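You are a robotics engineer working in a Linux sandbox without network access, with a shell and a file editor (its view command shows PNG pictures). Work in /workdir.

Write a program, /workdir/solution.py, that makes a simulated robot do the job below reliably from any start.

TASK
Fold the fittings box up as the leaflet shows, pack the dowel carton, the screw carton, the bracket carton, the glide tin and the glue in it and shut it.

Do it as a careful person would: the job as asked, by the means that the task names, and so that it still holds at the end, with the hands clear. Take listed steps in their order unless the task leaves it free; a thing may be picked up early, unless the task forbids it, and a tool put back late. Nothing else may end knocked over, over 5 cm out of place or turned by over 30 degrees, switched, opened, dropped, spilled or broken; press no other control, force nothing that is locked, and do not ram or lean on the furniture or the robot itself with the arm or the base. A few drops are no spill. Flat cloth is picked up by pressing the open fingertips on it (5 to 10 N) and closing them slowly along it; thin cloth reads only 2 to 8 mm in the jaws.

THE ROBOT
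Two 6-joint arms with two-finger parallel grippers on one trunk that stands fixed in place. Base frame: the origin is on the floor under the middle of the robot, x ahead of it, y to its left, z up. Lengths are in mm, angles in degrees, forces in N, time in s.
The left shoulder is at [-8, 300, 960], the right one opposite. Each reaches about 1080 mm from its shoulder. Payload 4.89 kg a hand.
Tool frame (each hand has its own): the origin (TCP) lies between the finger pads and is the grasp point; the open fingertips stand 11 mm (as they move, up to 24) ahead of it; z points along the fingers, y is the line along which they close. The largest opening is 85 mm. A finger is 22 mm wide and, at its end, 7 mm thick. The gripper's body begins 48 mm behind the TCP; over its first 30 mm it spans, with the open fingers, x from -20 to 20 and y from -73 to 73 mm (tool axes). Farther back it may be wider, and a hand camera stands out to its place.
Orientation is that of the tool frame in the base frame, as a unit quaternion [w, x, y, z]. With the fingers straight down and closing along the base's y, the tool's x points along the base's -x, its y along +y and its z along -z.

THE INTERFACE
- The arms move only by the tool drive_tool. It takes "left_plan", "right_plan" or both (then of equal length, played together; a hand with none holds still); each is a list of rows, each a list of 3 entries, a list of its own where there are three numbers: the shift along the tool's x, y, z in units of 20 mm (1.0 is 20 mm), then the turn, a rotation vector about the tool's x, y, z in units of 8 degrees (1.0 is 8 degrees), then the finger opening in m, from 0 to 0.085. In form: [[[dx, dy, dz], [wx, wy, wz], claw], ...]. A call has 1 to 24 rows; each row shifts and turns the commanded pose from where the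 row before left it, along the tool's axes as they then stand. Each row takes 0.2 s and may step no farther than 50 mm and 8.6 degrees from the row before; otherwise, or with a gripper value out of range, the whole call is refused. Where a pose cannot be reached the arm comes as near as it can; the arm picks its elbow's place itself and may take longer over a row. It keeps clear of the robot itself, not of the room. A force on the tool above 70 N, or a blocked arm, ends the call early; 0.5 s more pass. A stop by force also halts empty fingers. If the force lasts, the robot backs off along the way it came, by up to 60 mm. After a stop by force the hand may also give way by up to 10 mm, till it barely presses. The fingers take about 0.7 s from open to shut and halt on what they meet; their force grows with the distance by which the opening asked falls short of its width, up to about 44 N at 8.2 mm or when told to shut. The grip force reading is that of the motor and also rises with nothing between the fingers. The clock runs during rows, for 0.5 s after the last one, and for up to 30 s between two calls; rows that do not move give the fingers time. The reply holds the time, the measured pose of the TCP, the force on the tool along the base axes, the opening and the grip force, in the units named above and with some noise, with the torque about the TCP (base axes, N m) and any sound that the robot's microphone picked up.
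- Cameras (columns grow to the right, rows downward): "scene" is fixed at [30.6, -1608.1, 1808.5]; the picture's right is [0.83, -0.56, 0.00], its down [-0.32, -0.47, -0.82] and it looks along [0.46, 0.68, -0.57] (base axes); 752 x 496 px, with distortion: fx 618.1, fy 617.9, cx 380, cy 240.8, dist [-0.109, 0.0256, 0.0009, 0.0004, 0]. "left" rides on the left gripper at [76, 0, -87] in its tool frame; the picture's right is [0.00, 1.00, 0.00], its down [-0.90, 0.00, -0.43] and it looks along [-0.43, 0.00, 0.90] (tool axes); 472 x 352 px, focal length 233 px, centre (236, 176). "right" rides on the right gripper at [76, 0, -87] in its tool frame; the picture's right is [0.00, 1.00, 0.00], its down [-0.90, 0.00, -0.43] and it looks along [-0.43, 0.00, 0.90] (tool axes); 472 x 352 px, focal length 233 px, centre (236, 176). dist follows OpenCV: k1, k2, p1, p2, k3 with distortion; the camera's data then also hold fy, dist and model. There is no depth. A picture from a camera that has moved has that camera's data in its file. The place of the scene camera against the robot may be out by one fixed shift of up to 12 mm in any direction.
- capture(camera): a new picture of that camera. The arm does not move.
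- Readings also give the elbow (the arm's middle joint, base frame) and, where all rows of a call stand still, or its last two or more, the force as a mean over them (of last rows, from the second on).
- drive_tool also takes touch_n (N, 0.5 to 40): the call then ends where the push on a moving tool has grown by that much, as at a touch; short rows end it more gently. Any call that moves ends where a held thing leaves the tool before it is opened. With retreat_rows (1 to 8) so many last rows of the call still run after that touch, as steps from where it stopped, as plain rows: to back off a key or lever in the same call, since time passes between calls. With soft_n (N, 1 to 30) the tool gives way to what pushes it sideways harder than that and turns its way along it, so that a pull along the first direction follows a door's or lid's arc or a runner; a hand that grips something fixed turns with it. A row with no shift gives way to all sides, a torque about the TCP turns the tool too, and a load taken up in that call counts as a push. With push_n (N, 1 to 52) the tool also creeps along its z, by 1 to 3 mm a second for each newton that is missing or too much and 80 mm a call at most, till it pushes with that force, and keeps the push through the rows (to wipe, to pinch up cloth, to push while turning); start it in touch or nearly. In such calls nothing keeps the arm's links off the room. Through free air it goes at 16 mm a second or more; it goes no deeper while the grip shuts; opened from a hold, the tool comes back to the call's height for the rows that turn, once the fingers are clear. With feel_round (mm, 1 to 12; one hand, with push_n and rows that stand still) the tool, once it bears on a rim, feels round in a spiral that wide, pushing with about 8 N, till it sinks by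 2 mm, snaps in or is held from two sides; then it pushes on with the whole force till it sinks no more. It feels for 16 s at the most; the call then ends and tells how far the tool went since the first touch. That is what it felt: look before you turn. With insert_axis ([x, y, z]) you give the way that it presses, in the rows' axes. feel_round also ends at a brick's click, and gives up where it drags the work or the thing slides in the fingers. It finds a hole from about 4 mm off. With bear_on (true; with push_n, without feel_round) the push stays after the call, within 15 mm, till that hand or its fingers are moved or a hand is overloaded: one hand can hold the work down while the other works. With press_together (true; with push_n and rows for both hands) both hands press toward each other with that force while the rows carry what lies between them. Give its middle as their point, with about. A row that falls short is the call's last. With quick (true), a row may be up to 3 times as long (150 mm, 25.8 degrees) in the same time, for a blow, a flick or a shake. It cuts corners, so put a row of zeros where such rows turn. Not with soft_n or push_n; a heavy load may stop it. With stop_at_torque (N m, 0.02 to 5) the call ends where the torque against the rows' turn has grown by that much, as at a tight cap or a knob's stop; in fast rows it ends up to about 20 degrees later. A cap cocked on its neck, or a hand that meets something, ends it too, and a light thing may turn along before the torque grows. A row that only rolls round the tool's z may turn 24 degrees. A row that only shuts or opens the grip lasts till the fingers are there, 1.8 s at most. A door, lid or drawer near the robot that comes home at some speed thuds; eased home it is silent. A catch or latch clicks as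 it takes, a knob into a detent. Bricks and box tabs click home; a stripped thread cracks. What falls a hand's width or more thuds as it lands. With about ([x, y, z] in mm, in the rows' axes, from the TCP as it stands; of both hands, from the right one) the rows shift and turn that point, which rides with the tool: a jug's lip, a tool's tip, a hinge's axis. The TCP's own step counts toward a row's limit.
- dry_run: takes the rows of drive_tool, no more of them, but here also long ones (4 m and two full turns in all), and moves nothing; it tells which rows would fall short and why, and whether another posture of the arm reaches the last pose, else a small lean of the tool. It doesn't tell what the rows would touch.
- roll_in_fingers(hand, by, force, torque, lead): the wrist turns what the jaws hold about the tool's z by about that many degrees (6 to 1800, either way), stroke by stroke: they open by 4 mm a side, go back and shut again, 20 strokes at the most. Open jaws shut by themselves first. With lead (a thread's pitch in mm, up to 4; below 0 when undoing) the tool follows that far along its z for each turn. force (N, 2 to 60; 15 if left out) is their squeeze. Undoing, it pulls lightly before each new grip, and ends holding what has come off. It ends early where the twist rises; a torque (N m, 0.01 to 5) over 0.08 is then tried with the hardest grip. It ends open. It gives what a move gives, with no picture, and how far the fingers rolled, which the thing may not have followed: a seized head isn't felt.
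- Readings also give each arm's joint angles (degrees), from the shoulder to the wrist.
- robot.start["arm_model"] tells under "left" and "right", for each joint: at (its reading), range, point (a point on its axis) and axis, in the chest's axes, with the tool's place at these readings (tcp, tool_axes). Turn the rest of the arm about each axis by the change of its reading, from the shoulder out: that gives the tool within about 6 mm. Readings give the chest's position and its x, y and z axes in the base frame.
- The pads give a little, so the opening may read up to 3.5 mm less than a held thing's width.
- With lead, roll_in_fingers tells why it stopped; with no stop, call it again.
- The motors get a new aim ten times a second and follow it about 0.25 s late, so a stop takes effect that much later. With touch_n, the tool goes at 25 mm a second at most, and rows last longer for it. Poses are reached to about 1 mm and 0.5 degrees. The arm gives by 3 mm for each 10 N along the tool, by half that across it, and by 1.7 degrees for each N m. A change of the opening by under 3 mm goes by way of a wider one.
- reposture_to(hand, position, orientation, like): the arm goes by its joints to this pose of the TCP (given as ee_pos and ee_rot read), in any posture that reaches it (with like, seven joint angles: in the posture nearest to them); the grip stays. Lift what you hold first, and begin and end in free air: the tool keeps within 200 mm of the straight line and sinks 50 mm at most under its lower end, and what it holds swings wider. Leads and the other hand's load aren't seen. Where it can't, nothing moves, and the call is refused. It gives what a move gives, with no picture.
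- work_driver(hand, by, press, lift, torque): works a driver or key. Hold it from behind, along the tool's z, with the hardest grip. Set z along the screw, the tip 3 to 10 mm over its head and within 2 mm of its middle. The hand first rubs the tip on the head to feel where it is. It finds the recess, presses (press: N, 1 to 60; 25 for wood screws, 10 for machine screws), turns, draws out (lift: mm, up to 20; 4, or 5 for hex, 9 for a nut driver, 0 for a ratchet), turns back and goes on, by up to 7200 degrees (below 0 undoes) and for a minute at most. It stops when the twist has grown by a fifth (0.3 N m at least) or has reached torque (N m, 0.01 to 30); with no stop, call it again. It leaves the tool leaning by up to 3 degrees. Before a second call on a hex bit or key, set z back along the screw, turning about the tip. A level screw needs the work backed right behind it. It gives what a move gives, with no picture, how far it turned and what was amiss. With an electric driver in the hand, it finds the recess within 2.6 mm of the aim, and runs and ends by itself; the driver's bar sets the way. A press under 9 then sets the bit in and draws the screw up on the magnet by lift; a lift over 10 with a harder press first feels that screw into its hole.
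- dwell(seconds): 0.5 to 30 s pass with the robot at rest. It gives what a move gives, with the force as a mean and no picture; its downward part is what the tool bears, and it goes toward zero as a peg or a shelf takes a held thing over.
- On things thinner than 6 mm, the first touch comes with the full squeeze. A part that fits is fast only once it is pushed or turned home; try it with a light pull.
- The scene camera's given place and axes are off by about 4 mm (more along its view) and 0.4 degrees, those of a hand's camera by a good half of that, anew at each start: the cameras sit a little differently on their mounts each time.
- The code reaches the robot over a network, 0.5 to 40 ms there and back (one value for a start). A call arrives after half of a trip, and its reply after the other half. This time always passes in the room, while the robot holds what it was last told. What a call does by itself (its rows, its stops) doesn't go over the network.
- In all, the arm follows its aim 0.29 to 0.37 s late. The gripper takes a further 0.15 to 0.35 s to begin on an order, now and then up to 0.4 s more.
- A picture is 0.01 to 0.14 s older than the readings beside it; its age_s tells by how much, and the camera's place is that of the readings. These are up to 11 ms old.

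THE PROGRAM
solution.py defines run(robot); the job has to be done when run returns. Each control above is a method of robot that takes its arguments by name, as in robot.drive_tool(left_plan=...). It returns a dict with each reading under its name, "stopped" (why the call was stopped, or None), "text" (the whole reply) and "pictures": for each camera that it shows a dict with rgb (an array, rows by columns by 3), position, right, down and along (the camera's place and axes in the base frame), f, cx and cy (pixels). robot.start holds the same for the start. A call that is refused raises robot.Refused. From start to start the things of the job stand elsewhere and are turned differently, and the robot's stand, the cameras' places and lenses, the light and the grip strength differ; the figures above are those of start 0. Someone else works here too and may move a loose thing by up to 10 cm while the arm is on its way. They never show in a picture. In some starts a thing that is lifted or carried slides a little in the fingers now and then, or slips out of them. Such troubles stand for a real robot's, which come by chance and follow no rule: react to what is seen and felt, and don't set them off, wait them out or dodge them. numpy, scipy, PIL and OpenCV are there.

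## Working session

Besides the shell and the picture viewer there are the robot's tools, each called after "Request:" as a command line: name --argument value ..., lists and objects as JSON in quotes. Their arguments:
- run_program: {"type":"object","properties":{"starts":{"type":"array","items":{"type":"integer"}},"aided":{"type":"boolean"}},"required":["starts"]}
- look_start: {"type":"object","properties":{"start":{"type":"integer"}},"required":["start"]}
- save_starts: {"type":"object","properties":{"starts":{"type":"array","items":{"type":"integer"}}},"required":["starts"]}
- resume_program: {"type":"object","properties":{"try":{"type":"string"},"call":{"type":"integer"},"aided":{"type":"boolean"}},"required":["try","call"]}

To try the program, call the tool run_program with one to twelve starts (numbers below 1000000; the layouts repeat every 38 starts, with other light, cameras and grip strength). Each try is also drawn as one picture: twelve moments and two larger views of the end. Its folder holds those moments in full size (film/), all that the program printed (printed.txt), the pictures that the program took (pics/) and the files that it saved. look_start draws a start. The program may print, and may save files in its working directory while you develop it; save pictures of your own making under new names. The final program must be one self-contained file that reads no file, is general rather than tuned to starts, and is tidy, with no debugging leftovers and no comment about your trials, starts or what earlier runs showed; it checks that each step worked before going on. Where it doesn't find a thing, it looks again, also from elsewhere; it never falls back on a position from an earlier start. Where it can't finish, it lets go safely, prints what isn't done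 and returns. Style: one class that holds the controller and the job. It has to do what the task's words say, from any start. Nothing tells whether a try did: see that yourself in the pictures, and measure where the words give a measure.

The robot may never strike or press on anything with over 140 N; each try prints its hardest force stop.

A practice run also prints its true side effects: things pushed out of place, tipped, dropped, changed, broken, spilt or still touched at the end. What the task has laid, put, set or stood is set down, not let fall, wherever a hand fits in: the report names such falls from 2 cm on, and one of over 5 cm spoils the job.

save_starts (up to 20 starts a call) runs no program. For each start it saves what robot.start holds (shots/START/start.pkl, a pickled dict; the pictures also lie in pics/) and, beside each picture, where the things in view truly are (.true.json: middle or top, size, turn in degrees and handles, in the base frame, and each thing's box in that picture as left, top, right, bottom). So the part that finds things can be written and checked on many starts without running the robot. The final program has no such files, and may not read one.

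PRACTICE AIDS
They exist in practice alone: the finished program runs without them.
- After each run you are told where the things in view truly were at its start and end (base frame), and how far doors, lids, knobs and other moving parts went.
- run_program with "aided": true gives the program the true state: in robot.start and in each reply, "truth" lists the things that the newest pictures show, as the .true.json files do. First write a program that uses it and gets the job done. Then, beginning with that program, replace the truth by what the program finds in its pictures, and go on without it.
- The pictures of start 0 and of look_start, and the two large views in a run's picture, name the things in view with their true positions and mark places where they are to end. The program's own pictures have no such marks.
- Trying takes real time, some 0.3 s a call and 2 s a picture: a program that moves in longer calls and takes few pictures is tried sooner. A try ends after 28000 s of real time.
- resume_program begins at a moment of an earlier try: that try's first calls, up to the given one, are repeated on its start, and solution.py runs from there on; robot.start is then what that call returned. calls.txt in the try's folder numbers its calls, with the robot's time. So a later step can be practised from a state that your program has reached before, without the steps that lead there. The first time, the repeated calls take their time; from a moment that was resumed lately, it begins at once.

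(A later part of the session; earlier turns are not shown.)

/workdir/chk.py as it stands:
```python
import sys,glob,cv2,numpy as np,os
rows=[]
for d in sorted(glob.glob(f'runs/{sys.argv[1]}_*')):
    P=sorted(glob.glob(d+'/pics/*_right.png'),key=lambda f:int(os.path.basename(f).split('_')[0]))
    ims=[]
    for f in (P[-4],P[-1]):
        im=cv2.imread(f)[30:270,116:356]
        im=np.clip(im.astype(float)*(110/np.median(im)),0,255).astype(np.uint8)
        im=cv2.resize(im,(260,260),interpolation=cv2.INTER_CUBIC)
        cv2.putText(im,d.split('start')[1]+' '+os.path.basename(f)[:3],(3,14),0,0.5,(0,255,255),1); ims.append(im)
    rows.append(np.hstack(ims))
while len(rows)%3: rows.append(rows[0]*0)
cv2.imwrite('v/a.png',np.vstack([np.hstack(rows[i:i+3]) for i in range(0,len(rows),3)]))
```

Request:
run_program --starts '[154,159,124,125,126,127,128,129,130,131,132,133]'

```text
start 154: the program ran to its end; ended at 1126 s after 500 calls; force stops 0; side effects: none; picture: runs/071_start154/film.png
truly, at the start (base frame, mm): fittings box middle [830.0, -399.0, 741.0], turned 148.0 degrees; dowel carton middle [720.0, -210.0, 753.0], turned 131.0 degrees; fittings box inside top [830.0, -400.0, 743.0], turned 148.0 degrees; screw carton middle [819.0, -130.0, 752.0], turned -99.0 degrees; bracket carton middle [974.0, -163.0, 754.0], turned 157.0 degrees; glide tin middle [748.0, -54.0, 751.0], turned -90.0 degrees; glue middle [1009.0, -27.0, 750.0], turned 149.0 degrees; fittings box right lid wing middle [610.0, -535.0, 741.0], turned to 0.0 degrees (shut 90.0, open 0.0); fittings box right back ear middle [662.0, -431.0, 741.0], turned to 0.0 degrees (shut 90.0, open 0.0); fittings box right side middle [723.0, -332.0, 741.0], turned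 to 0.0 degrees (shut 90.0, open 0.0); fittings box lid middle [711.0, -593.0, 741.0], turned to -0.0 degrees (shut 90.0, open 0.0)
truly, at the end (base frame, mm): fittings box middle [753.0, -43.0, 741.0], turned 95.0 degrees; dowel carton middle [780.0, 6.0, 756.0], turned -85.0 degrees; fittings box inside top [751.0, -43.0, 743.0], turned 95.0 degrees; screw carton middle [719.0, -104.0, 755.0], turned -85.0 degrees; glide tin middle [714.0, -47.0, 754.0], turned -13.0 degrees; glue middle [784.0, -86.0, 753.0], turned -85.0 degrees; fittings box lid middle [749.0, -44.0, 789.0], turned to 91.5 degrees (shut 90.0, open 0.0); fittings box wall top middle [841.0, -36.0, 792.0], turned to 82.2 degrees (shut 90.0, open 0.0); fittings box left lid wing middle [760.0, -141.0, 769.0], turned to 87.9 degrees (shut 90.0, open 0.0); fittings box left side middle [762.0, -144.0, 767.0], turned to 89.9 degrees (shut 90.0, open 0.0); fittings box inner wall middle [837.0, -36.0, 768.0], turned to 96.9 degrees (shut 90.0, open 0.0); fittings box front wall middle [845.0, -35.0, 767.0], turned to 89.5 degrees (shut 90.0, open 0.0); fittings box left front ear middle [847.0, -108.0, 767.0], turned to 89.6 degrees (shut 90.0, open 0.0); fittings box back wall middle [662.0, -51.0, 767.0], turned to 90.5 degrees (shut 90.0, open 0.0); fittings box right front ear middle [835.0, 36.0, 767.0], turned to 89.6 degrees (shut 90.0, open 0.0); fittings box right side middle [744.0, 58.0, 767.0], turned to 89.9 degrees (shut 90.0, open 0.0)
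truly, parts that move: fittings box right lid wing turns from 90 (shut) to 0 (open) degrees: 0 at the start, 0 to 110.1 on the way, 87.9 at the end; fittings box right back ear turns from 90 (shut) to 0 (open) degrees: 0 at the start, -69.7 to 159.2 on the way, 90.3 at the end; fittings box right side turns from 90 (shut) to 0 (open) degrees: 0 at the start, -2.2 to 158.1 on the way, 89.9 at the end; fittings box lid turns from 90 (shut) to 0 (open) degrees: -0 at the start, -0.3 to 91.5 on the way, 91.5 at the end; fittings box lid flap turns from 90 (shut) to 0 (open) degrees: 0 at the start, -0.1 to 166.5 on the way, 98.9 at the end; fittings box left lid wing turns from 90 (shut) to 0 (open) degrees: 0 at the start, 0 to 111.3 on the way, 87.9 at the end; fittings box back wall turns from 90 (shut) to 0 (open) degrees: -0 at the start, -0.2 to 90.5 on the way, 90.5 at the end; fittings box left back ear turns from 90 (shut) to 0 (open) degrees: 0 at the start, -74.4 to 159.5 on the way, 90.1 at the end
The glue slipped; picking it up again.
The box is folded, packed and shut.

start 159: the program ran to its end; ended at 1062 s after 467 calls; force stops 0; side effects: none; picture: runs/071_start159/film.png
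truly, at the start (base frame, mm): fittings box middle [780.0, -492.0, 741.0], turned 137.0 degrees; dowel carton middle [684.0, -115.0, 753.0], turned -67.0 degrees; fittings box inside top [779.0, -493.0, 743.0], turned 137.0 degrees; screw carton middle [821.0, -226.0, 752.0], turned -163.0 degrees; bracket carton middle [779.0, -118.0, 754.0], turned -66.0 degrees; glide tin middle [677.0, -245.0, 751.0], turned -106.0 degrees; glue middle [868.0, -129.0, 750.0], turned 114.0 degrees; fittings box right lid wing middle [537.0, -580.0, 741.0], turned to 0.0 degrees (shut 90.0, open 0.0); fittings box right back ear middle [609.0, -490.0, 741.0], turned to 0.0 degrees (shut 90.0, open 0.0); fittings box lid middle [624.0, -658.0, 741.0], turned to -0.0 degrees (shut 90.0, open 0.0); fittings box right side middle [688.0, -405.0, 741.0], turned to 0.0 degrees (shut 90.0, open 0.0); fittings box lid flap middle [551.0, -736.0, 741.0], turned to -0.0 degrees (shut 90.0, open 0.0); fittings box back wall middle [700.0, -577.0, 741.0], turned to -0.0 degrees (shut 90.0, open 0.0)
truly, at the end (base frame, mm): dowel carton middle [763.0, -26.0, 756.0], turned -86.0 degrees; fittings box inside top [733.0, -71.0, 743.0], turned 94.0 degrees; screw carton middle [701.0, -133.0, 755.0], turned -84.0 degrees; bracket carton middle [692.0, -20.0, 757.0], turned 94.0 degrees; glide tin middle [695.0, -73.0, 754.0], turned -19.0 degrees; fittings box lid middle [730.0, -72.0, 788.0], turned to 91.9 degrees (shut 90.0, open 0.0); fittings box wall top middle [823.0, -64.0, 792.0], turned to 82.5 degrees (shut 90.0, open 0.0); fittings box left lid wing middle [741.0, -169.0, 768.0], turned to 87.9 degrees (shut 90.0, open 0.0); fittings box left side middle [743.0, -172.0,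 767.0], turned to 90.0 degrees (shut 90.0, open 0.0); fittings box inner wall middle [819.0, -65.0, 768.0], turned to 96.6 degrees (shut 90.0, open 0.0); fittings box front wall middle [827.0, -64.0, 767.0], turned to 89.5 degrees (shut 90.0, open 0.0); fittings box back wall middle [644.0, -78.0, 767.0], turned to 90.5 degrees (shut 90.0, open 0.0); fittings box right front ear middle [818.0, 8.0, 767.0], turned to 89.6 degrees (shut 90.0, open 0.0); fittings box right side middle [727.0, 30.0, 767.0], turned to 89.9 degrees (shut 90.0, open 0.0)
truly, parts that move: fittings box right lid wing turns from 90 (shut) to 0 (open) degrees: 0 at the start, 0 to 108.8 on the way, 87.9 at the end; fittings box right back ear turns from 90 (shut) to 0 (open) degrees: 0 at the start, -68.7 to 158.9 on the way, 90.6 at the end; fittings box lid turns from 90 (shut) to 0 (open) degrees: -0 at the start, -0.3 to 91.9 on the way, 91.9 at the end; fittings box right side turns from 90 (shut) to 0 (open) degrees: 0 at the start, 0 to 157.8 on the way, 89.9 at the end; fittings box lid flap turns from 90 (shut) to 0 (open) degrees: -0 at the start, -0.1 to 165.7 on the way, 98.8 at the end; fittings box back wall turns from 90 (shut) to 0 (open) degrees: -0 at the start, -0.2 to 90.5 on the way, 90.5 at the end; fittings box left lid wing turns from 90 (shut) to 0 (open) degrees: 0 at the start, 0 to 111.2 on the way, 87.9 at the end; fittings box left back ear turns from 90 (shut) to 0 (open) degrees: 0 at the start, -74.6 to 160.4 on the way, 90.1 at the end
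The box is folded, packed and shut.

start 124: the program ran to its end; ended at 1025 s after 458 calls; force stops 0; side effects: none; picture: runs/071_start124/film.png
truly, at the start (base frame, mm): fittings box middle [769.0, -367.0, 741.0], turned 175.0 degrees; dowel carton middle [642.0, -113.0, 753.0], turned 96.0 degrees; fittings box inside top [769.0, -368.0, 743.0], turned 175.0 degrees; screw carton middle [662.0, -17.0, 752.0], turned 71.0 degrees; bracket carton middle [939.0, -176.0, 754.0], turned 30.0 degrees; glide tin middle [781.0, -107.0, 751.0], turned 172.0 degrees; glue middle [837.0, -16.0, 750.0], turned -42.0 degrees; fittings box right side middle [642.0, -356.0, 741.0], turned to 0.0 degrees (shut 90.0, open 0.0); fittings box right back ear middle [632.0, -471.0, 741.0], turned to 0.0 degrees (shut 90.0, open 0.0); fittings box right front ear middle [653.0, -238.0, 741.0], turned to -0.0 degrees (shut 90.0, open 0.0); fittings box back wall middle [758.0, -483.0, 741.0], turned to -0.0 degrees (shut 90.0, open 0.0); fittings box right lid wing middle [632.0, -587.0, 741.0], turned to 0.0 degrees (shut 90.0, open 0.0); fittings box front wall middle [779.0, -250.0, 741.0], turned to -0.0 degrees (shut 90.0, open 0.0); fittings box wall top middle [781.0, -222.0, 741.0], turned to -0.0 degrees (shut 90.0, open 0.0); fittings box inner wall middle [784.0, -194.0, 741.0], turned to -0.0 degrees (shut 90.0, open 0.0); fittings box lid middle [749.0, -594.0, 741.0], turned to 0.0 degrees (shut 90.0, open 0.0)
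truly, at the end (base frame, mm): fittings box middle [734.0, -72.0, 741.0], turned 94.0 degrees; dowel carton middle [760.0, -26.0, 756.0], turned 94.0 degrees; fittings box inside top [732.0, -73.0, 743.0], turned 94.0 degrees; screw carton middle [698.0, -135.0, 755.0], turned 94.0 degrees; glue middle [768.0, -111.0, 753.0], turned 94.0 degrees; fittings box lid middle [730.0, -73.0, 788.0], turned to 91.9 degrees (shut 90.0, open 0.0); fittings box wall top middle [822.0, -66.0, 792.0], turned to 81.9 degrees (shut 90.0, open 0.0); fittings box left lid wing middle [740.0, -170.0, 768.0], turned to 87.9 degrees (shut 90.0, open 0.0); fittings box left side middle [742.0, -174.0, 767.0], turned to 89.9 degrees (shut 90.0, open 0.0); fittings box inner wall middle [819.0, -66.0, 768.0], turned to 97.2 degrees (shut 90.0, open 0.0); fittings box front wall middle [826.0, -65.0, 767.0], turned to 89.5 degrees (shut 90.0, open 0.0); fittings box left front ear middle [828.0, -138.0, 767.0], turned to 89.6 degrees (shut 90.0, open 0.0); fittings box back wall middle [643.0, -79.0, 767.0], turned to 90.5 degrees (shut 90.0, open 0.0); fittings box right lid wing middle [725.0, 25.0, 768.0], turned to 87.9 degrees (shut 90.0, open 0.0); fittings box right front ear middle [817.0, 6.0, 767.0], turned to 89.6 degrees (shut 90.0, open 0.0); fittings box right side middle [726.0, 29.0, 767.0], turned to 89.8 degrees (shut 90.0, open 0.0)
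truly, parts that move: fittings box right side turns from 90 (shut) to 0 (open) degrees: 0 at the start, 0 to 157.1 on the way, 89.8 at the end; fittings box right back ear turns from 90 (shut) to 0 (open) degrees: 0 at the start, -66.4 to 159.8 on the way, 90.5 at the end; fittings box right front ear turns from 90 (shut) to 0 (open) degrees: -0 at the start, -66.5 to 156.1 on the way, 89.6 at the end; fittings box back wall turns from 90 (shut) to 0 (open) degrees: -0 at the start, -0.2 to 90.5 on the way, 90.5 at the end; fittings box right lid wing turns from 90 (shut) to 0 (open) degrees: 0 at the start, 0 to 111.3 on the way, 87.9 at the end; fittings box front wall turns from 90 (shut) to 0 (open) degrees: -0 at the start, -0.1 to 90.5 on the way, 89.5 at the end; fittings box wall top turns from 90 (shut) to 0 (open) degrees: -0 at the start, -0 to 97.7 on the way, 81.9 at the end; fittings box inner wall turns from 90 (shut) to 0 (open) degrees: -0 at the start, -0.1 to 109 on the way, 97.2 at the end
The box is folded, packed and shut.

start 125: the program ran to its end; ended at 1064 s after 483 calls; force stops 0; side effects: none; picture: runs/071_start125/film.png
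truly, at the start (base frame, mm): fittings box middle [755.0, -424.0, 741.0], turned 179.0 degrees; dowel carton middle [743.0, -80.0, 753.0], turned 62.0 degrees; fittings box inside top [755.0, -425.0, 743.0], turned 179.0 degrees; screw carton middle [938.0, -193.0, 752.0], turned 59.0 degrees; bracket carton middle [667.0, -173.0, 754.0], turned 140.0 degrees; glide tin middle [966.0, -284.0, 751.0], turned -18.0 degrees; glue middle [806.0, -163.0, 750.0], turned -174.0 degrees; fittings box right back ear middle [627.0, -538.0, 741.0], turned to 0.0 degrees (shut 90.0, open 0.0); fittings box right side middle [628.0, -422.0, 741.0], turned to 0.0 degrees (shut 90.0, open 0.0); fittings box right lid wing middle [635.0, -654.0, 741.0], turned to 0.0 degrees (shut 90.0, open 0.0); fittings box back wall middle [753.0, -540.0, 741.0], turned to -0.0 degrees (shut 90.0, open 0.0); fittings box lid middle [752.0, -652.0, 741.0], turned to 0.0 degrees (shut 90.0, open 0.0); fittings box right front ear middle [630.0, -305.0, 741.0], turned to -0.0 degrees (shut 90.0, open 0.0); fittings box front wall middle [756.0, -307.0, 741.0], turned to -0.0 degrees (shut 90.0, open 0.0); fittings box lid flap middle [751.0, -759.0, 741.0], turned to 0.0 degrees (shut 90.0, open 0.0); fittings box left back ear middle [880.0, -542.0, 741.0], turned to 0.0 degrees (shut 90.0, open 0.0)
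truly, at the end (base frame, mm): fittings box middle [736.0, -77.0, 741.0], turned 94.0 degrees; dowel carton middle [764.0, -32.0, 756.0], turned 94.0 degrees; fittings box inside top [735.0, -77.0, 743.0], turned 94.0 degrees; screw carton middle [699.0, -136.0, 755.0], turned 94.0 degrees; bracket carton middle [691.0, -24.0, 757.0], turned -86.0 degrees; glide tin middle [696.0, -76.0, 754.0], turned 67.0 degrees; glue middle [770.0, -117.0, 753.0], turned -86.0 degrees; fittings box lid middle [732.0, -77.0, 790.0], turned to 90.2 degrees (shut 90.0, open 0.0); fittings box wall top middle [825.0, -71.0, 792.0], turned to 82.2 degrees (shut 90.0, open 0.0); fittings box left lid wing middle [742.0, -175.0, 771.0], turned to 87.9 degrees (shut 90.0, open 0.0); fittings box left side middle [744.0, -179.0, 767.0], turned to 89.6 degrees (shut 90.0, open 0.0); fittings box inner wall middle [821.0, -71.0, 768.0], turned to 96.9 degrees (shut 90.0, open 0.0); fittings box front wall middle [828.0, -70.0, 767.0], turned to 89.5 degrees (shut 90.0, open 0.0); fittings box left front ear middle [830.0, -143.0, 767.0], turned to 89.6 degrees (shut 90.0, open 0.0); fittings box back wall middle [645.0, -84.0, 767.0], turned to 90.5 degrees (shut 90.0, open 0.0); fittings box right lid wing middle [728.0, 20.0, 771.0], turned to 87.9 degrees (shut 90.0, open 0.0)
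truly, parts that move: fittings box right back ear turns from 90 (shut) to 0 (open) degrees: 0 at the start, -68.8 to 160.5 on the way, 91.6 at the end; fittings box right side turns from 90 (shut) to 0 (open) degrees: 0 at the start, 0 to 157.8 on the way, 89.9 at the end; fittings box right lid wing turns from 90 (shut) to 0 (open) degrees: 0 at the start, 0 to 108.4 on the way, 87.9 at the end; fittings box back wall turns from 90 (shut) to 0 (open) degrees: -0 at the start, -0.2 to 90.5 on the way, 90.5 at the end; fittings box lid turns from 90 (shut) to 0 (open) degrees: 0 at the start, -0.2 to 90.2 on the way, 90.2 at the end; fittings box right front ear turns from 90 (shut) to 0 (open) degrees: -0 at the start, -68.9 to 155.3 on the way, 89.6 at the end; fittings box front wall turns from 90 (shut) to 0 (open) degrees: -0 at the start, -0.1 to 90.6 on the way, 89.5 at the end; fittings box lid flap turns from 90 (shut) to 0 (open) degrees: 0 at the start, -0.1 to 167.2 on the way, 96.8 at the end
The glue slipped; picking it up again.
The box is folded, packed and shut.

start 126: the program ran to its end; ended at 1192 s after 533 calls; force stops 0; side effects: none; picture: runs/071_start126/film.png
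truly, at the start (base frame, mm): fittings box middle [819.0, -539.0, 741.0], turned -177.0 degrees; dowel carton middle [769.0, -120.0, 753.0], turned -67.0 degrees; fittings box inside top [819.0, -540.0, 743.0], turned -177.0 degrees; screw carton middle [873.0, -182.0, 752.0], turned -31.0 degrees; bracket carton middle [884.0, -264.0, 754.0], turned -46.0 degrees; glide tin middle [666.0, -85.0, 751.0], turned 101.0 degrees; glue middle [762.0, -200.0, 750.0], turned -170.0 degrees; fittings box right side middle [692.0, -546.0, 741.0], turned to 0.0 degrees (shut 90.0, open 0.0); fittings box right front ear middle [686.0, -428.0, 741.0], turned to -0.0 degrees (shut 90.0, open 0.0); fittings box right back ear middle [699.0, -662.0, 741.0], turned to 0.0 degrees (shut 90.0, open 0.0); fittings box front wall middle [812.0, -422.0, 741.0], turned to -0.0 degrees (shut 90.0, open 0.0); fittings box wall top middle [810.0, -394.0, 741.0], turned to -0.0 degrees (shut 90.0, open 0.0); fittings box inner wall middle [809.0, -366.0, 741.0], turned to -0.0 degrees (shut 90.0, open 0.0); fittings box back wall middle [825.0, -655.0, 741.0], turned to -0.0 degrees (shut 90.0, open 0.0); fittings box right lid wing middle [715.0, -776.0, 741.0], turned to 0.0 degrees (shut 90.0, open 0.0)
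truly, at the end (base frame, mm): fittings box middle [731.0, -79.0, 741.0], turned 94.0 degrees; dowel carton middle [758.0, -30.0, 756.0], turned 94.0 degrees; fittings box inside top [730.0, -79.0, 743.0], turned 94.0 degrees; screw carton middle [697.0, -141.0, 755.0], turned 94.0 degrees; glide tin middle [689.0, -81.0, 754.0], turned 169.0 degrees; glue middle [765.0, -122.0, 753.0], turned -86.0 degrees; fittings box lid middle [727.0, -80.0, 789.0], turned to 91.2 degrees (shut 90.0, open 0.0); fittings box wall top middle [820.0, -72.0, 792.0], turned to 82.3 degrees (shut 90.0, open 0.0); fittings box left lid wing middle [737.0, -177.0, 769.0], turned to 87.9 degrees (shut 90.0, open 0.0); fittings box left side middle [739.0, -180.0, 767.0], turned to 89.9 degrees (shut 90.0, open 0.0); fittings box inner wall middle [816.0, -73.0, 768.0], turned to 96.8 degrees (shut 90.0, open 0.0); fittings box front wall middle [823.0, -72.0, 767.0], turned to 89.5 degrees (shut 90.0, open 0.0); fittings box left front ear middle [825.0, -145.0, 767.0], turned to 89.6 degrees (shut 90.0, open 0.0); fittings box back wall middle [640.0, -86.0, 767.0], turned to 90.5 degrees (shut 90.0, open 0.0); fittings box right front ear middle [814.0, 0.0, 767.0], turned to 89.6 degrees (shut 90.0, open 0.0); fittings box right side middle [724.0, 22.0, 767.0], turned to 89.9 degrees (shut 90.0, open 0.0)
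truly, parts that move: fittings box right side turns from 90 (shut) to 0 (open) degrees: 0 at the start, 0 to 158.9 on the way, 89.9 at the end; fittings box right front ear turns from 90 (shut) to 0 (open) degrees: -0 at the start, -72.1 to 157.3 on the way, 89.6 at the end; fittings box right back ear turns from 90 (shut) to 0 (open) degrees: 0 at the start, -72 to 161.1 on the way, 91.7 at the end; fittings box front wall turns from 90 (shut) to 0 (open) degrees: -0 at the start, -0 to 90.7 on the way, 89.5 at the end; fittings box wall top turns from 90 (shut) to 0 (open) degrees: -0 at the start, -0 to 98.5 on the way, 82.3 at the end; fittings box inner wall turns from 90 (shut) to 0 (open) degrees: -0 at the start, -0.9 to 109 on the way, 96.8 at the end; fittings box back wall turns from 90 (shut) to 0 (open) degrees: -0 at the start, -0.2 to 90.5 on the way, 90.5 at the end; fittings box right lid wing turns from 90 (shut) to 0 (open) degrees: 0 at the start, 0 to 108.6 on the way, 87.9 at the end
The glue slipped; picking it up again.
The box is folded, packed and shut.

start 127: the program ran to its end; ended at 1047 s after 463 calls; force stops 0; side effects: none; picture: runs/071_start127/film.png
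truly, at the start (base frame, mm): fittings box middle [790.0, -487.0, 741.0], turned -165.0 degrees; dowel carton middle [855.0, -157.0, 753.0], turned -83.0 degrees; fittings box inside top [791.0, -489.0, 743.0], turned -165.0 degrees; screw carton middle [914.0, -21.0, 752.0], turned 47.0 degrees; bracket carton middle [938.0, -134.0, 754.0], turned -9.0 degrees; glide tin middle [757.0, -228.0, 751.0], turned -36.0 degrees; glue middle [732.0, -93.0, 750.0], turned 175.0 degrees; fittings box right side middle [668.0, -519.0, 741.0], turned to 0.0 degrees (shut 90.0, open 0.0); fittings box right front ear middle [638.0, -405.0, 741.0], turned to -0.0 degrees (shut 90.0, open 0.0); fittings box right back ear middle [697.0, -632.0, 741.0], turned to 0.0 degrees (shut 90.0, open 0.0); fittings box front wall middle [761.0, -374.0, 741.0], turned to -0.0 degrees (shut 90.0, open 0.0); fittings box wall top middle [754.0, -347.0, 741.0], turned to -0.0 degrees (shut 90.0, open 0.0); fittings box inner wall middle [747.0, -320.0, 741.0], turned to 0.0 degrees (shut 90.0, open 0.0); fittings box back wall middle [820.0, -600.0, 741.0], turned to -0.0 degrees (shut 90.0, open 0.0); fittings box right lid wing middle [736.0, -741.0, 741.0], turned to 0.0 degrees (shut 90.0, open 0.0)
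truly, at the end (base frame, mm): fittings box middle [754.0, -42.0, 741.0], turned 95.0 degrees; dowel carton middle [780.0, 6.0, 756.0], turned -85.0 degrees; fittings box inside top [753.0, -42.0, 743.0], turned 95.0 degrees; screw carton middle [719.0, -101.0, 755.0], turned 95.0 degrees; bracket carton middle [711.0, 10.0, 757.0], turned 95.0 degrees; glide tin middle [715.0, -45.0, 754.0], turned 34.0 degrees; glue middle [788.0, -85.0, 753.0], turned -85.0 degrees; fittings box lid middle [750.0, -42.0, 789.0], turned to 91.1 degrees (shut 90.0, open 0.0); fittings box wall top middle [843.0, -34.0, 792.0], turned to 81.7 degrees (shut 90.0, open 0.0); fittings box left lid wing middle [761.0, -139.0, 769.0], turned to 87.9 degrees (shut 90.0, open 0.0); fittings box left side middle [763.0, -143.0, 767.0], turned to 89.7 degrees (shut 90.0, open 0.0); fittings box inner wall middle [839.0, -35.0, 768.0], turned to 97.4 degrees (shut 90.0, open 0.0); fittings box front wall middle [846.0, -34.0, 767.0], turned to 89.5 degrees (shut 90.0, open 0.0); fittings box left front ear middle [849.0, -106.0, 767.0], turned to 89.6 degrees (shut 90.0, open 0.0); fittings box back wall middle [663.0, -50.0, 767.0], turned to 90.5 degrees (shut 90.0, open 0.0); fittings box right front ear middle [836.0, 38.0, 767.0], turned to 89.6 degrees (shut 90.0, open 0.0)
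truly, parts that move: fittings box right side turns from 90 (shut) to 0 (open) degrees: 0 at the start, 0 to 158 on the way, 89.9 at the end; fittings box right front ear turns from 90 (shut) to 0 (open) degrees: -0 at the start, -69.5 to 152.6 on the way, 89.6 at the end; fittings box right back ear turns from 90 (shut) to 0 (open) degrees: 0 at the start, -69.5 to 158.2 on the way, 90 at the end; fittings box front wall turns from 90 (shut) to 0 (open) degrees: -0 at the start, -0.1 to 90.5 on the way, 89.5 at the end; fittings box wall top turns from 90 (shut) to 0 (open) degrees: -0 at the start, -0 to 98.5 on the way, 81.7 at the end; fittings box inner wall turns from 90 (shut) to 0 (open) degrees: 0 at the start, -1.1 to 108.7 on the way, 97.4 at the end; fittings box back wall turns from 90 (shut) to 0 (open) degrees: -0 at the start, -0.2 to 90.5 on the way, 90.5 at the end; fittings box right lid wing turns from 90 (shut) to 0 (open) degrees: 0 at the start, 0 to 111.2 on the way, 87.9 at the end
The box is folded, packed and shut.

start 128: the program ran to its end; ended at 1081 s after 486 calls; force stops 0; side effects: none; picture: runs/071_start128/film.png
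truly, at the start (base frame, mm): fittings box middle [831.0, -537.0, 741.0], turned 175.0 degrees; dowel carton middle [707.0, -324.0, 753.0], turned 111.0 degrees; fittings box inside top [831.0, -538.0, 743.0], turned 175.0 degrees; screw carton middle [772.0, -101.0, 752.0], turned 86.0 degrees; bracket carton middle [947.0, -286.0, 754.0], turned -13.0 degrees; glide tin middle [653.0, -164.0, 751.0], turned -7.0 degrees; glue middle [790.0, -184.0, 750.0], turned 8.0 degrees
truly, at the end (base frame, mm): dowel carton middle [761.0, -32.0, 756.0], turned -87.0 degrees; fittings box inside top [731.0, -77.0, 743.0], turned 94.0 degrees; screw carton middle [699.0, -136.0, 755.0], turned 94.0 degrees; bracket carton middle [690.0, -22.0, 757.0], turned 94.0 degrees; glide tin middle [695.0, -78.0, 754.0], turned 72.0 degrees; glue middle [764.0, -119.0, 753.0], turned 93.0 degrees; fittings box lid middle [728.0, -77.0, 790.0], turned to 90.6 degrees (shut 90.0, open 0.0); fittings box wall top middle [821.0, -70.0, 792.0], turned to 82.4 degrees (shut 90.0, open 0.0); fittings box left lid wing middle [738.0, -174.0, 770.0], turned to 87.9 degrees (shut 90.0, open 0.0); fittings box left side middle [740.0, -178.0, 767.0], turned to 89.9 degrees (shut 90.0, open 0.0); fittings box inner wall middle [817.0, -71.0, 768.0], turned to 96.7 degrees (shut 90.0, open 0.0); fittings box front wall middle [824.0, -70.0, 767.0], turned to 89.5 degrees (shut 90.0, open 0.0); fittings box left front ear middle [826.0, -142.0, 767.0], turned to 89.6 degrees (shut 90.0, open 0.0); fittings box back wall middle [642.0, -83.0, 767.0], turned to 90.5 degrees (shut 90.0, open 0.0); fittings box right side middle [726.0, 25.0, 767.0], turned to 89.8 degrees (shut 90.0, open 0.0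)
truly, parts that move: fittings box right lid wing turns from 90 (shut) to 0 (open) degrees: 0 at the start, 0 to 112.5 on the way, 87.9 at the end; fittings box lid flap turns from 90 (shut) to 0 (open) degrees: 0 at the start, -0.1 to 166.1 on the way, 99 at the end; fittings box lid turns from 90 (shut) to 0 (open) degrees: 0 at the start, -0.2 to 90.6 on the way, 90.6 at the end; fittings box right back ear turns from 90 (shut) to 0 (open) degrees: 0 at the start, -68 to 158.5 on the way, 89.9 at the end; fittings box back wall turns from 90 (shut) to 0 (open) degrees: -0 at the start, -0.2 to 90.5 on the way, 90.5 at the end; fittings box right side turns from 90 (shut) to 0 (open) degrees: 0 at the start, 0 to 157.6 on the way, 89.8 at the end; fittings box right front ear turns from 90 (shut) to 0 (open) degrees: -0 at the start, -68.1 to 157.4 on the way, 89.6 at the end; fittings box front wall turns from 90 (shut) to 0 (open) degrees: -0 at the start, -0.1 to 90.7 on the way, 89.5 at the end
The box is folded, packed and shut.

start 129: the program ran to its end; ended at 1060 s after 468 calls; force stops 0; side effects: none; picture: runs/071_start129/film.png
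truly, at the start (base frame, mm): fittings box middle [797.0, -535.0, 741.0], turned -178.0 degrees; dowel carton middle [644.0, -175.0, 753.0], turned 153.0 degrees; fittings box inside top [797.0, -536.0, 743.0], turned -178.0 degrees; screw carton middle [820.0, -42.0, 752.0], turned 38.0 degrees; bracket carton middle [957.0, -310.0, 754.0], turned -103.0 degrees; glide tin middle [736.0, -215.0, 751.0], turned 127.0 degrees; glue middle [738.0, -42.0, 750.0], turned -88.0 degrees; fittings box right front ear middle [666.0, -423.0, 741.0], turned to -0.0 degrees (shut 90.0, open 0.0); fittings box right side middle [671.0, -540.0, 741.0], turned to 0.0 degrees (shut 90.0, open 0.0); fittings box front wall middle [792.0, -418.0, 741.0], turned to -0.0 degrees (shut 90.0, open 0.0); fittings box wall top middle [791.0, -390.0, 741.0], turned to -0.0 degrees (shut 90.0, open 0.0); fittings box inner wall middle [790.0, -362.0, 741.0], turned to -0.0 degrees (shut 90.0, open 0.0); fittings box right back ear middle [676.0, -656.0, 741.0], turned to 0.0 degrees (shut 90.0, open 0.0); fittings box back wall middle [802.0, -651.0, 741.0], turned to -0.0 degrees (shut 90.0, open 0.0)
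truly, at the end (base frame, mm): fittings box middle [732.0, -75.0, 741.0], turned 95.0 degrees; dowel carton middle [757.0, -27.0, 756.0], turned -85.0 degrees; fittings box inside top [730.0, -75.0, 743.0], turned 95.0 degrees; screw carton middle [696.0, -136.0, 755.0], turned 95.0 degrees; glide tin middle [691.0, -81.0, 754.0], turned -157.0 degrees; glue middle [764.0, -115.0, 753.0], turned -85.0 degrees; fittings box lid middle [727.0, -75.0, 789.0], turned to 91.3 degrees (shut 90.0, open 0.0); fittings box wall top middle [820.0, -66.0, 792.0], turned to 82.8 degrees (shut 90.0, open 0.0); fittings box left lid wing middle [739.0, -172.0, 769.0], turned to 87.9 degrees (shut 90.0, open 0.0); fittings box left side middle [741.0, -176.0, 767.0], turned to 89.9 degrees (shut 90.0, open 0.0); fittings box inner wall middle [816.0, -67.0, 768.0], turned to 96.3 degrees (shut 90.0, open 0.0); fittings box front wall middle [823.0, -66.0, 767.0], turned to 89.5 degrees (shut 90.0, open 0.0); fittings box left front ear middle [826.0, -138.0, 767.0], turned to 89.6 degrees (shut 90.0, open 0.0); fittings box back wall middle [641.0, -83.0, 767.0], turned to 90.5 degrees (shut 90.0, open 0.0); fittings box right lid wing middle [721.0, 23.0, 769.0], turned to 87.9 degrees (shut 90.0, open 0.0); fittings box right front ear middle [813.0, 6.0, 767.0], turned to 89.6 degrees (shut 90.0, open 0.0)
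truly, parts that move: fittings box right front ear turns from 90 (shut) to 0 (open) degrees: -0 at the start, -69.1 to 158.6 on the way, 89.6 at the end; fittings box right side turns from 90 (shut) to 0 (open) degrees: 0 at the start, 0 to 157.9 on the way, 89.9 at the end; fittings box front wall turns from 90 (shut) to 0 (open) degrees: -0 at the start, -0.1 to 90.6 on the way, 89.5 at the end; fittings box wall top turns from 90 (shut) to 0 (open) degrees: -0 at the start, -0 to 97.3 on the way, 82.8 at the end; fittings box inner wall turns from 90 (shut) to 0 (open) degrees: -0 at the start, -0 to 103.4 on the way, 96.3 at the end; fittings box right back ear turns from 90 (shut) to 0 (open) degrees: 0 at the start, -69.1 to 155.1 on the way, 89 at the end; fittings box back wall turns from 90 (shut) to 0 (open) degrees: -0 at the start, -0.2 to 90.5 on the way, 90.5 at the end; fittings box right lid wing turns from 90 (shut) to 0 (open) degrees: 0 at the start, 0 to 111.4 on the way, 87.9 at the end
The box is folded, packed and shut.

start 130: the program ran to its end; ended at 1069 s after 471 calls; force stops 0; side effects: none; picture: runs/071_start130/film.png
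truly, at the start (base frame, mm): fittings box middle [750.0, -541.0, 741.0], turned 178.0 degrees; dowel carton middle [777.0, -216.0, 753.0], turned 115.0 degrees; fittings box inside top [750.0, -543.0, 743.0], turned 178.0 degrees; screw carton middle [752.0, -69.0, 752.0], turned -86.0 degrees; bracket carton middle [902.0, -209.0, 754.0], turned 178.0 degrees; glide tin middle [652.0, -128.0, 751.0], turned 94.0 degrees; glue middle [835.0, -114.0, 750.0], turned -95.0 degrees; fittings box right side middle [623.0, -538.0, 741.0], turned to 0.0 degrees (shut 90.0, open 0.0); fittings box right front ear middle [627.0, -420.0, 741.0], turned to -0.0 degrees (shut 90.0, open 0.0); fittings box right back ear middle [620.0, -654.0, 741.0], turned to 0.0 degrees (shut 90.0, open 0.0); fittings box front wall middle [753.0, -424.0, 741.0], turned to -0.0 degrees (shut 90.0, open 0.0); fittings box wall top middle [754.0, -396.0, 741.0], turned to -0.0 degrees (shut 90.0, open 0.0); fittings box inner wall middle [755.0, -368.0, 741.0], turned to -0.0 degrees (shut 90.0, open 0.0); fittings box back wall middle [747.0, -658.0, 741.0], turned to -0.0 degrees (shut 90.0, open 0.0); fittings box right lid wing middle [627.0, -769.0, 741.0], turned to 0.0 degrees (shut 90.0, open 0.0); fittings box left side middle [877.0, -545.0, 741.0], turned to 0.0 degrees (shut 90.0, open 0.0)
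truly, at the end (base frame, mm): fittings box middle [735.0, -73.0, 741.0], turned 94.0 degrees; dowel carton middle [763.0, -25.0, 756.0], turned -87.0 degrees; fittings box inside top [733.0, -73.0, 743.0], turned 94.0 degrees; screw carton middle [697.0, -132.0, 755.0], turned -87.0 degrees; glide tin middle [696.0, -75.0, 754.0], turned 170.0 degrees; glue middle [766.0, -116.0, 753.0], turned -87.0 degrees; fittings box lid middle [730.0, -73.0, 789.0], turned to 91.2 degrees (shut 90.0, open 0.0); fittings box wall top middle [823.0, -68.0, 792.0], turned to 82.3 degrees (shut 90.0, open 0.0); fittings box left lid wing middle [739.0, -171.0, 769.0], turned to 87.9 degrees (shut 90.0, open 0.0); fittings box left side middle [741.0, -175.0, 767.0], turned to 89.7 degrees (shut 90.0, open 0.0); fittings box inner wall middle [820.0, -68.0, 768.0], turned to 96.8 degrees (shut 90.0, open 0.0); fittings box front wall middle [827.0, -67.0, 767.0], turned to 89.5 degrees (shut 90.0, open 0.0); fittings box left front ear middle [828.0, -140.0, 767.0], turned to 89.6 degrees (shut 90.0, open 0.0); fittings box back wall middle [644.0, -79.0, 767.0], turned to 90.5 degrees (shut 90.0, open 0.0); fittings box right side middle [729.0, 28.0, 767.0], turned to 89.9 degrees (shut 90.0, open 0.0)
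truly, parts that move: fittings box right side turns from 90 (shut) to 0 (open) degrees: 0 at the start, 0 to 157.9 on the way, 89.9 at the end; fittings box right front ear turns from 90 (shut) to 0 (open) degrees: -0 at the start, -69 to 159 on the way, 89.6 at the end; fittings box right back ear turns from 90 (shut) to 0 (open) degrees: 0 at the start, -69 to 158.5 on the way, 90.2 at the end; fittings box front wall turns from 90 (shut) to 0 (open) degrees: -0 at the start, -0 to 90.5 on the way, 89.5 at the end; fittings box wall top turns from 90 (shut) to 0 (open) degrees: -0 at the start, -0 to 98.4 on the way, 82.3 at the end; fittings box inner wall turns from 90 (shut) to 0 (open) degrees: -0 at the start, -0 to 109.5 on the way, 96.8 at the end; fittings box back wall turns from 90 (shut) to 0 (open) degrees: -0 at the start, -0.2 to 90.5 on the way, 90.5 at the end; fittings box right lid wing turns from 90 (shut) to 0 (open) degrees: 0 at the start, 0 to 108 on the way, 87.9 at the end
The screw carton slipped; picking it up again.
The box is folded, packed and shut.

start 131: the program ran to its end; ended at 1114 s after 493 calls; force stops 0; side effects: none; picture: runs/071_start131/film.png
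truly, at the start (base frame, mm): fittings box middle [818.0, -433.0, 741.0], turned -168.0 degrees; dowel carton middle [1012.0, -89.0, 753.0], turned 159.0 degrees; fittings box inside top [819.0, -435.0, 743.0], turned -168.0 degrees; screw carton middle [907.0, 43.0, 752.0], turned 43.0 degrees; bracket carton middle [790.0, -144.0, 754.0], turned -63.0 degrees; glide tin middle [789.0, -57.0, 751.0], turned -58.0 degrees; glue middle [879.0, -161.0, 750.0], turned -164.0 degrees; fittings box right side middle [695.0, -460.0, 741.0], turned to 0.0 degrees (shut 90.0, open 0.0); fittings box right front ear middle [670.0, -345.0, 741.0], turned to -0.0 degrees (shut 90.0, open 0.0); fittings box right back ear middle [719.0, -574.0, 741.0], turned to 0.0 degrees (shut 90.0, open 0.0); fittings box front wall middle [794.0, -319.0, 741.0], turned to -0.0 degrees (shut 90.0, open 0.0); fittings box wall top middle [788.0, -291.0, 741.0], turned to -0.0 degrees (shut 90.0, open 0.0); fittings box inner wall middle [782.0, -264.0, 741.0], turned to -0.0 degrees (shut 90.0, open 0.0); fittings box back wall middle [843.0, -547.0, 741.0], turned to -0.0 degrees (shut 90.0, open 0.0); fittings box right lid wing middle [754.0, -684.0, 741.0], turned to 0.0 degrees (shut 90.0, open 0.0); fittings box left side middle [942.0, -406.0, 741.0], turned to 0.0 degrees (shut 90.0, open 0.0)
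truly, at the end (base frame, mm): fittings box middle [752.0, -43.0, 741.0], turned 95.0 degrees; dowel carton middle [779.0, 6.0, 756.0], turned -85.0 degrees; fittings box inside top [751.0, -43.0, 743.0], turned 95.0 degrees; screw carton middle [717.0, -104.0, 755.0], turned 95.0 degrees; bracket carton middle [710.0, 9.0, 757.0], turned 95.0 degrees; glide tin middle [714.0, -46.0, 754.0], turned 0.0 degrees; glue middle [787.0, -87.0, 753.0], turned -85.0 degrees; fittings box lid middle [748.0, -44.0, 789.0], turned to 91.1 degrees (shut 90.0, open 0.0); fittings box wall top middle [841.0, -36.0, 792.0], turned to 82.6 degrees (shut 90.0, open 0.0); fittings box left lid wing middle [759.0, -141.0, 769.0], turned to 87.9 degrees (shut 90.0, open 0.0); fittings box left side middle [761.0, -145.0, 767.0], turned to 89.8 degrees (shut 90.0, open 0.0); fittings box inner wall middle [837.0, -36.0, 768.0], turned to 96.5 degrees (shut 90.0, open 0.0); fittings box front wall middle [844.0, -36.0, 767.0], turned to 89.5 degrees (shut 90.0, open 0.0); fittings box back wall middle [661.0, -51.0, 767.0], turned to 90.5 degrees (shut 90.0, open 0.0); fittings box left back ear middle [671.0, -124.0, 767.0], turned to 91.0 degrees (shut 90.0, open 0.0); fittings box right lid wing middle [743.0, 54.0, 769.0], turned to 87.9 degrees (shut 90.0, open 0.0)
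truly, parts that move: fittings box right side turns from 90 (shut) to 0 (open) degrees: 0 at the start, 0 to 158.4 on the way, 89.9 at the end; fittings box right front ear turns from 90 (shut) to 0 (open) degrees: -0 at the start, -70.6 to 149.7 on the way, 89.6 at the end; fittings box right back ear turns from 90 (shut) to 0 (open) degrees: 0 at the start, -70.6 to 159 on the way, 90.4 at the end; fittings box front wall turns from 90 (shut) to 0 (open) degrees: -0 at the start, -0.1 to 90.5 on the way, 89.5 at the end; fittings box wall top turns from 90 (shut) to 0 (open) degrees: -0 at the start, -0 to 98.5 on the way, 82.6 at the end; fittings box inner wall turns from 90 (shut) to 0 (open) degrees: -0 at the start, -1.6 to 109.2 on the way, 96.5 at the end; fittings box back wall turns from 90 (shut) to 0 (open) degrees: -0 at the start, -0.2 to 90.5 on the way, 90.5 at the end; fittings box right lid wing turns from 90 (shut) to 0 (open) degrees: 0 at the start, 0 to 107.7 on the way, 87.9 at the end
The box is folded, packed and shut.

start 132: the program ran to its end; ended at 1040 s after 459 calls; force stops 0; side effects: none; picture: runs/071_start132/film.png
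truly, at the start (base frame, mm): fittings box middle [808.0, -472.0, 741.0], turned 164.0 degrees; dowel carton middle [743.0, -26.0, 753.0], turned 62.0 degrees; fittings box inside top [808.0, -473.0, 743.0], turned 164.0 degrees; screw carton middle [687.0, -174.0, 752.0], turned -69.0 degrees; bracket carton middle [912.0, -66.0, 754.0], turned 20.0 degrees; glide tin middle [792.0, -187.0, 751.0], turned 102.0 degrees; glue middle [839.0, -39.0, 750.0], turned 105.0 degrees; fittings box right side middle [686.0, -437.0, 741.0], turned to 0.0 degrees (shut 90.0, open 0.0); fittings box right back ear middle [655.0, -549.0, 741.0], turned to 0.0 degrees (shut 90.0, open 0.0); fittings box right front ear middle [718.0, -324.0, 741.0], turned to -0.0 degrees (shut 90.0, open 0.0); fittings box back wall middle [777.0, -584.0, 741.0], turned to -0.0 degrees (shut 90.0, open 0.0); fittings box front wall middle [840.0, -359.0, 741.0], turned to -0.0 degrees (shut 90.0, open 0.0); fittings box wall top middle [848.0, -332.0, 741.0], turned to -0.0 degrees (shut 90.0, open 0.0); fittings box right lid wing middle [633.0, -663.0, 741.0], turned to 0.0 degrees (shut 90.0, open 0.0); fittings box inner wall middle [855.0, -305.0, 741.0], turned to -0.0 degrees (shut 90.0, open 0.0); fittings box lid middle [746.0, -692.0, 741.0], turned to 0.0 degrees (shut 90.0, open 0.0)
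truly, at the end (base frame, mm): fittings box middle [734.0, -71.0, 741.0], turned 94.0 degrees; dowel carton middle [761.0, -22.0, 756.0], turned 94.0 degrees; fittings box inside top [732.0, -71.0, 743.0], turned 94.0 degrees; screw carton middle [698.0, -131.0, 755.0], turned 95.0 degrees; bracket carton middle [689.0, -16.0, 757.0], turned 94.0 degrees; glide tin middle [695.0, -74.0, 754.0], turned -173.0 degrees; glue middle [767.0, -110.0, 753.0], turned 94.0 degrees; fittings box lid middle [729.0, -72.0, 788.0], turned to 91.5 degrees (shut 90.0, open 0.0); fittings box wall top middle [822.0, -64.0, 792.0], turned to 81.7 degrees (shut 90.0, open 0.0); fittings box left lid wing middle [739.0, -169.0, 769.0], turned to 87.9 degrees (shut 90.0, open 0.0); fittings box left side middle [742.0, -172.0, 767.0], turned to 89.9 degrees (shut 90.0, open 0.0); fittings box inner wall middle [818.0, -65.0, 768.0], turned to 97.4 degrees (shut 90.0, open 0.0); fittings box lid flap middle [812.0, -65.0, 765.0], turned to 97.6 degrees (shut 90.0, open 0.0); fittings box front wall middle [825.0, -64.0, 767.0], turned to 89.5 degrees (shut 90.0, open 0.0); fittings box left front ear middle [828.0, -136.0, 767.0], turned to 89.6 degrees (shut 90.0, open 0.0); fittings box back wall middle [643.0, -78.0, 767.0], turned to 90.5 degrees (shut 90.0, open 0.0)
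truly, parts that move: fittings box right side turns from 90 (shut) to 0 (open) degrees: 0 at the start, 0 to 157.7 on the way, 89.9 at the end; fittings box right back ear turns from 90 (shut) to 0 (open) degrees: 0 at the start, -68.5 to 164.1 on the way, 93.1 at the end; fittings box right front ear turns from 90 (shut) to 0 (open) degrees: -0 at the start, -68.5 to 152.8 on the way, 89.6 at the end; fittings box back wall turns from 90 (shut) to 0 (open) degrees: -0 at the start, -0.2 to 90.5 on the way, 90.5 at the end; fittings box front wall turns from 90 (shut) to 0 (open) degrees: -0 at the start, -0 to 90.5 on the way, 89.5 at the end; fittings box wall top turns from 90 (shut) to 0 (open) degrees: -0 at the start, -0 to 98.5 on the way, 81.7 at the end; fittings box right lid wing turns from 90 (shut) to 0 (open) degrees: 0 at the start, 0 to 109.8 on the way, 87.9 at the end; fittings box inner wall turns from 90 (shut) to 0 (open) degrees: -0 at the start, -1.8 to 110.4 on the way, 97.4 at the end
The box is folded, packed and shut.

start 133: the program ran to its end; ended at 1077 s after 482 calls; force stops 0; side effects: none; picture: runs/071_start133/film.png
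truly, at the start (base frame, mm): fittings box middle [834.0, -530.0, 741.0], turned -168.0 degrees; dowel carton middle [669.0, -225.0, 753.0], turned -133.0 degrees; fittings box inside top [835.0, -532.0, 743.0], turned -168.0 degrees; screw carton middle [793.0, -239.0, 752.0], turned -112.0 degrees; bracket carton middle [774.0, -134.0, 754.0], turned -35.0 degrees; glide tin middle [887.0, -258.0, 751.0], turned 123.0 degrees; glue middle [809.0, -14.0, 750.0], turned -33.0 degrees; fittings box right front ear middle [686.0, -442.0, 741.0], turned to -0.0 degrees (shut 90.0, open 0.0); fittings box right side middle [710.0, -557.0, 741.0], turned to 0.0 degrees (shut 90.0, open 0.0); fittings box inner wall middle [798.0, -361.0, 741.0], turned to -0.0 degrees (shut 90.0, open 0.0); fittings box wall top middle [803.0, -388.0, 741.0], turned to -0.0 degrees (shut 90.0, open 0.0)
truly, at the end (base frame, mm): fittings box middle [733.0, -75.0, 741.0], turned 94.0 degrees; dowel carton middle [759.0, -27.0, 756.0], turned -85.0 degrees; fittings box inside top [732.0, -75.0, 743.0], turned 94.0 degrees; screw carton middle [697.0, -135.0, 755.0], turned -86.0 degrees; bracket carton middle [689.0, -22.0, 757.0], turned 94.0 degrees; glue middle [766.0, -117.0, 753.0], turned 94.0 degrees; fittings box lid middle [729.0, -75.0, 789.0], turned to 91.4 degrees (shut 90.0, open 0.0); fittings box wall top middle [822.0, -68.0, 792.0], turned to 82.0 degrees (shut 90.0, open 0.0); fittings box left lid wing middle [739.0, -172.0, 769.0], turned to 87.9 degrees (shut 90.0, open 0.0); fittings box left side middle [741.0, -176.0, 767.0], turned to 89.9 degrees (shut 90.0, open 0.0); fittings box inner wall middle [818.0, -68.0, 768.0], turned to 97.1 degrees (shut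 90.0, open 0.0); fittings box front wall middle [825.0, -68.0, 767.0], turned to 89.5 degrees (shut 90.0, open 0.0); fittings box back wall middle [642.0, -81.0, 767.0], turned to 90.5 degrees (shut 90.0, open 0.0); fittings box right side middle [726.0, 27.0, 767.0], turned to 89.9 degrees (shut 90.0, open 0.0)
truly, parts that move: fittings box right front ear turns from 90 (shut) to 0 (open) degrees: -0 at the start, -67.9 to 155.7 on the way, 89.6 at the end; fittings box right side turns from 90 (shut) to 0 (open) degrees: 0 at the start, 0 to 157.6 on the way, 89.9 at the end; fittings box inner wall turns from 90 (shut) to 0 (open) degrees: -0 at the start, -2 to 109.8 on the way, 97.1 at the end; fittings box wall top turns from 90 (shut) to 0 (open) degrees: -0 at the start, -0 to 98.5 on the way, 82 at the end; fittings box right lid wing turns from 90 (shut) to 0 (open) degrees: 0 at the start, 0 to 110 on the way, 87.9 at the end; fittings box right back ear turns from 90 (shut) to 0 (open) degrees: 0 at the start, -67.8 to 159.7 on the way, 90.3 at the end; fittings box lid turns from 90 (shut) to 0 (open) degrees: 0 at the start, -0.3 to 91.4 on the way, 91.4 at the end; fittings box lid flap turns from 90 (shut) to 0 (open) degrees: 0 at the start, -0.1 to 165.7 on the way, 98.8 at the end
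The box is folded, packed and shut.
```

```bash
cd /workdir; cp solution.py solution_run071.py; rm -rf src_v6; cp -r src src_v6; python3 chk.py 070; cp v/a.png v/b.png; python3 chk.py 071
```

```text
(no output)
```

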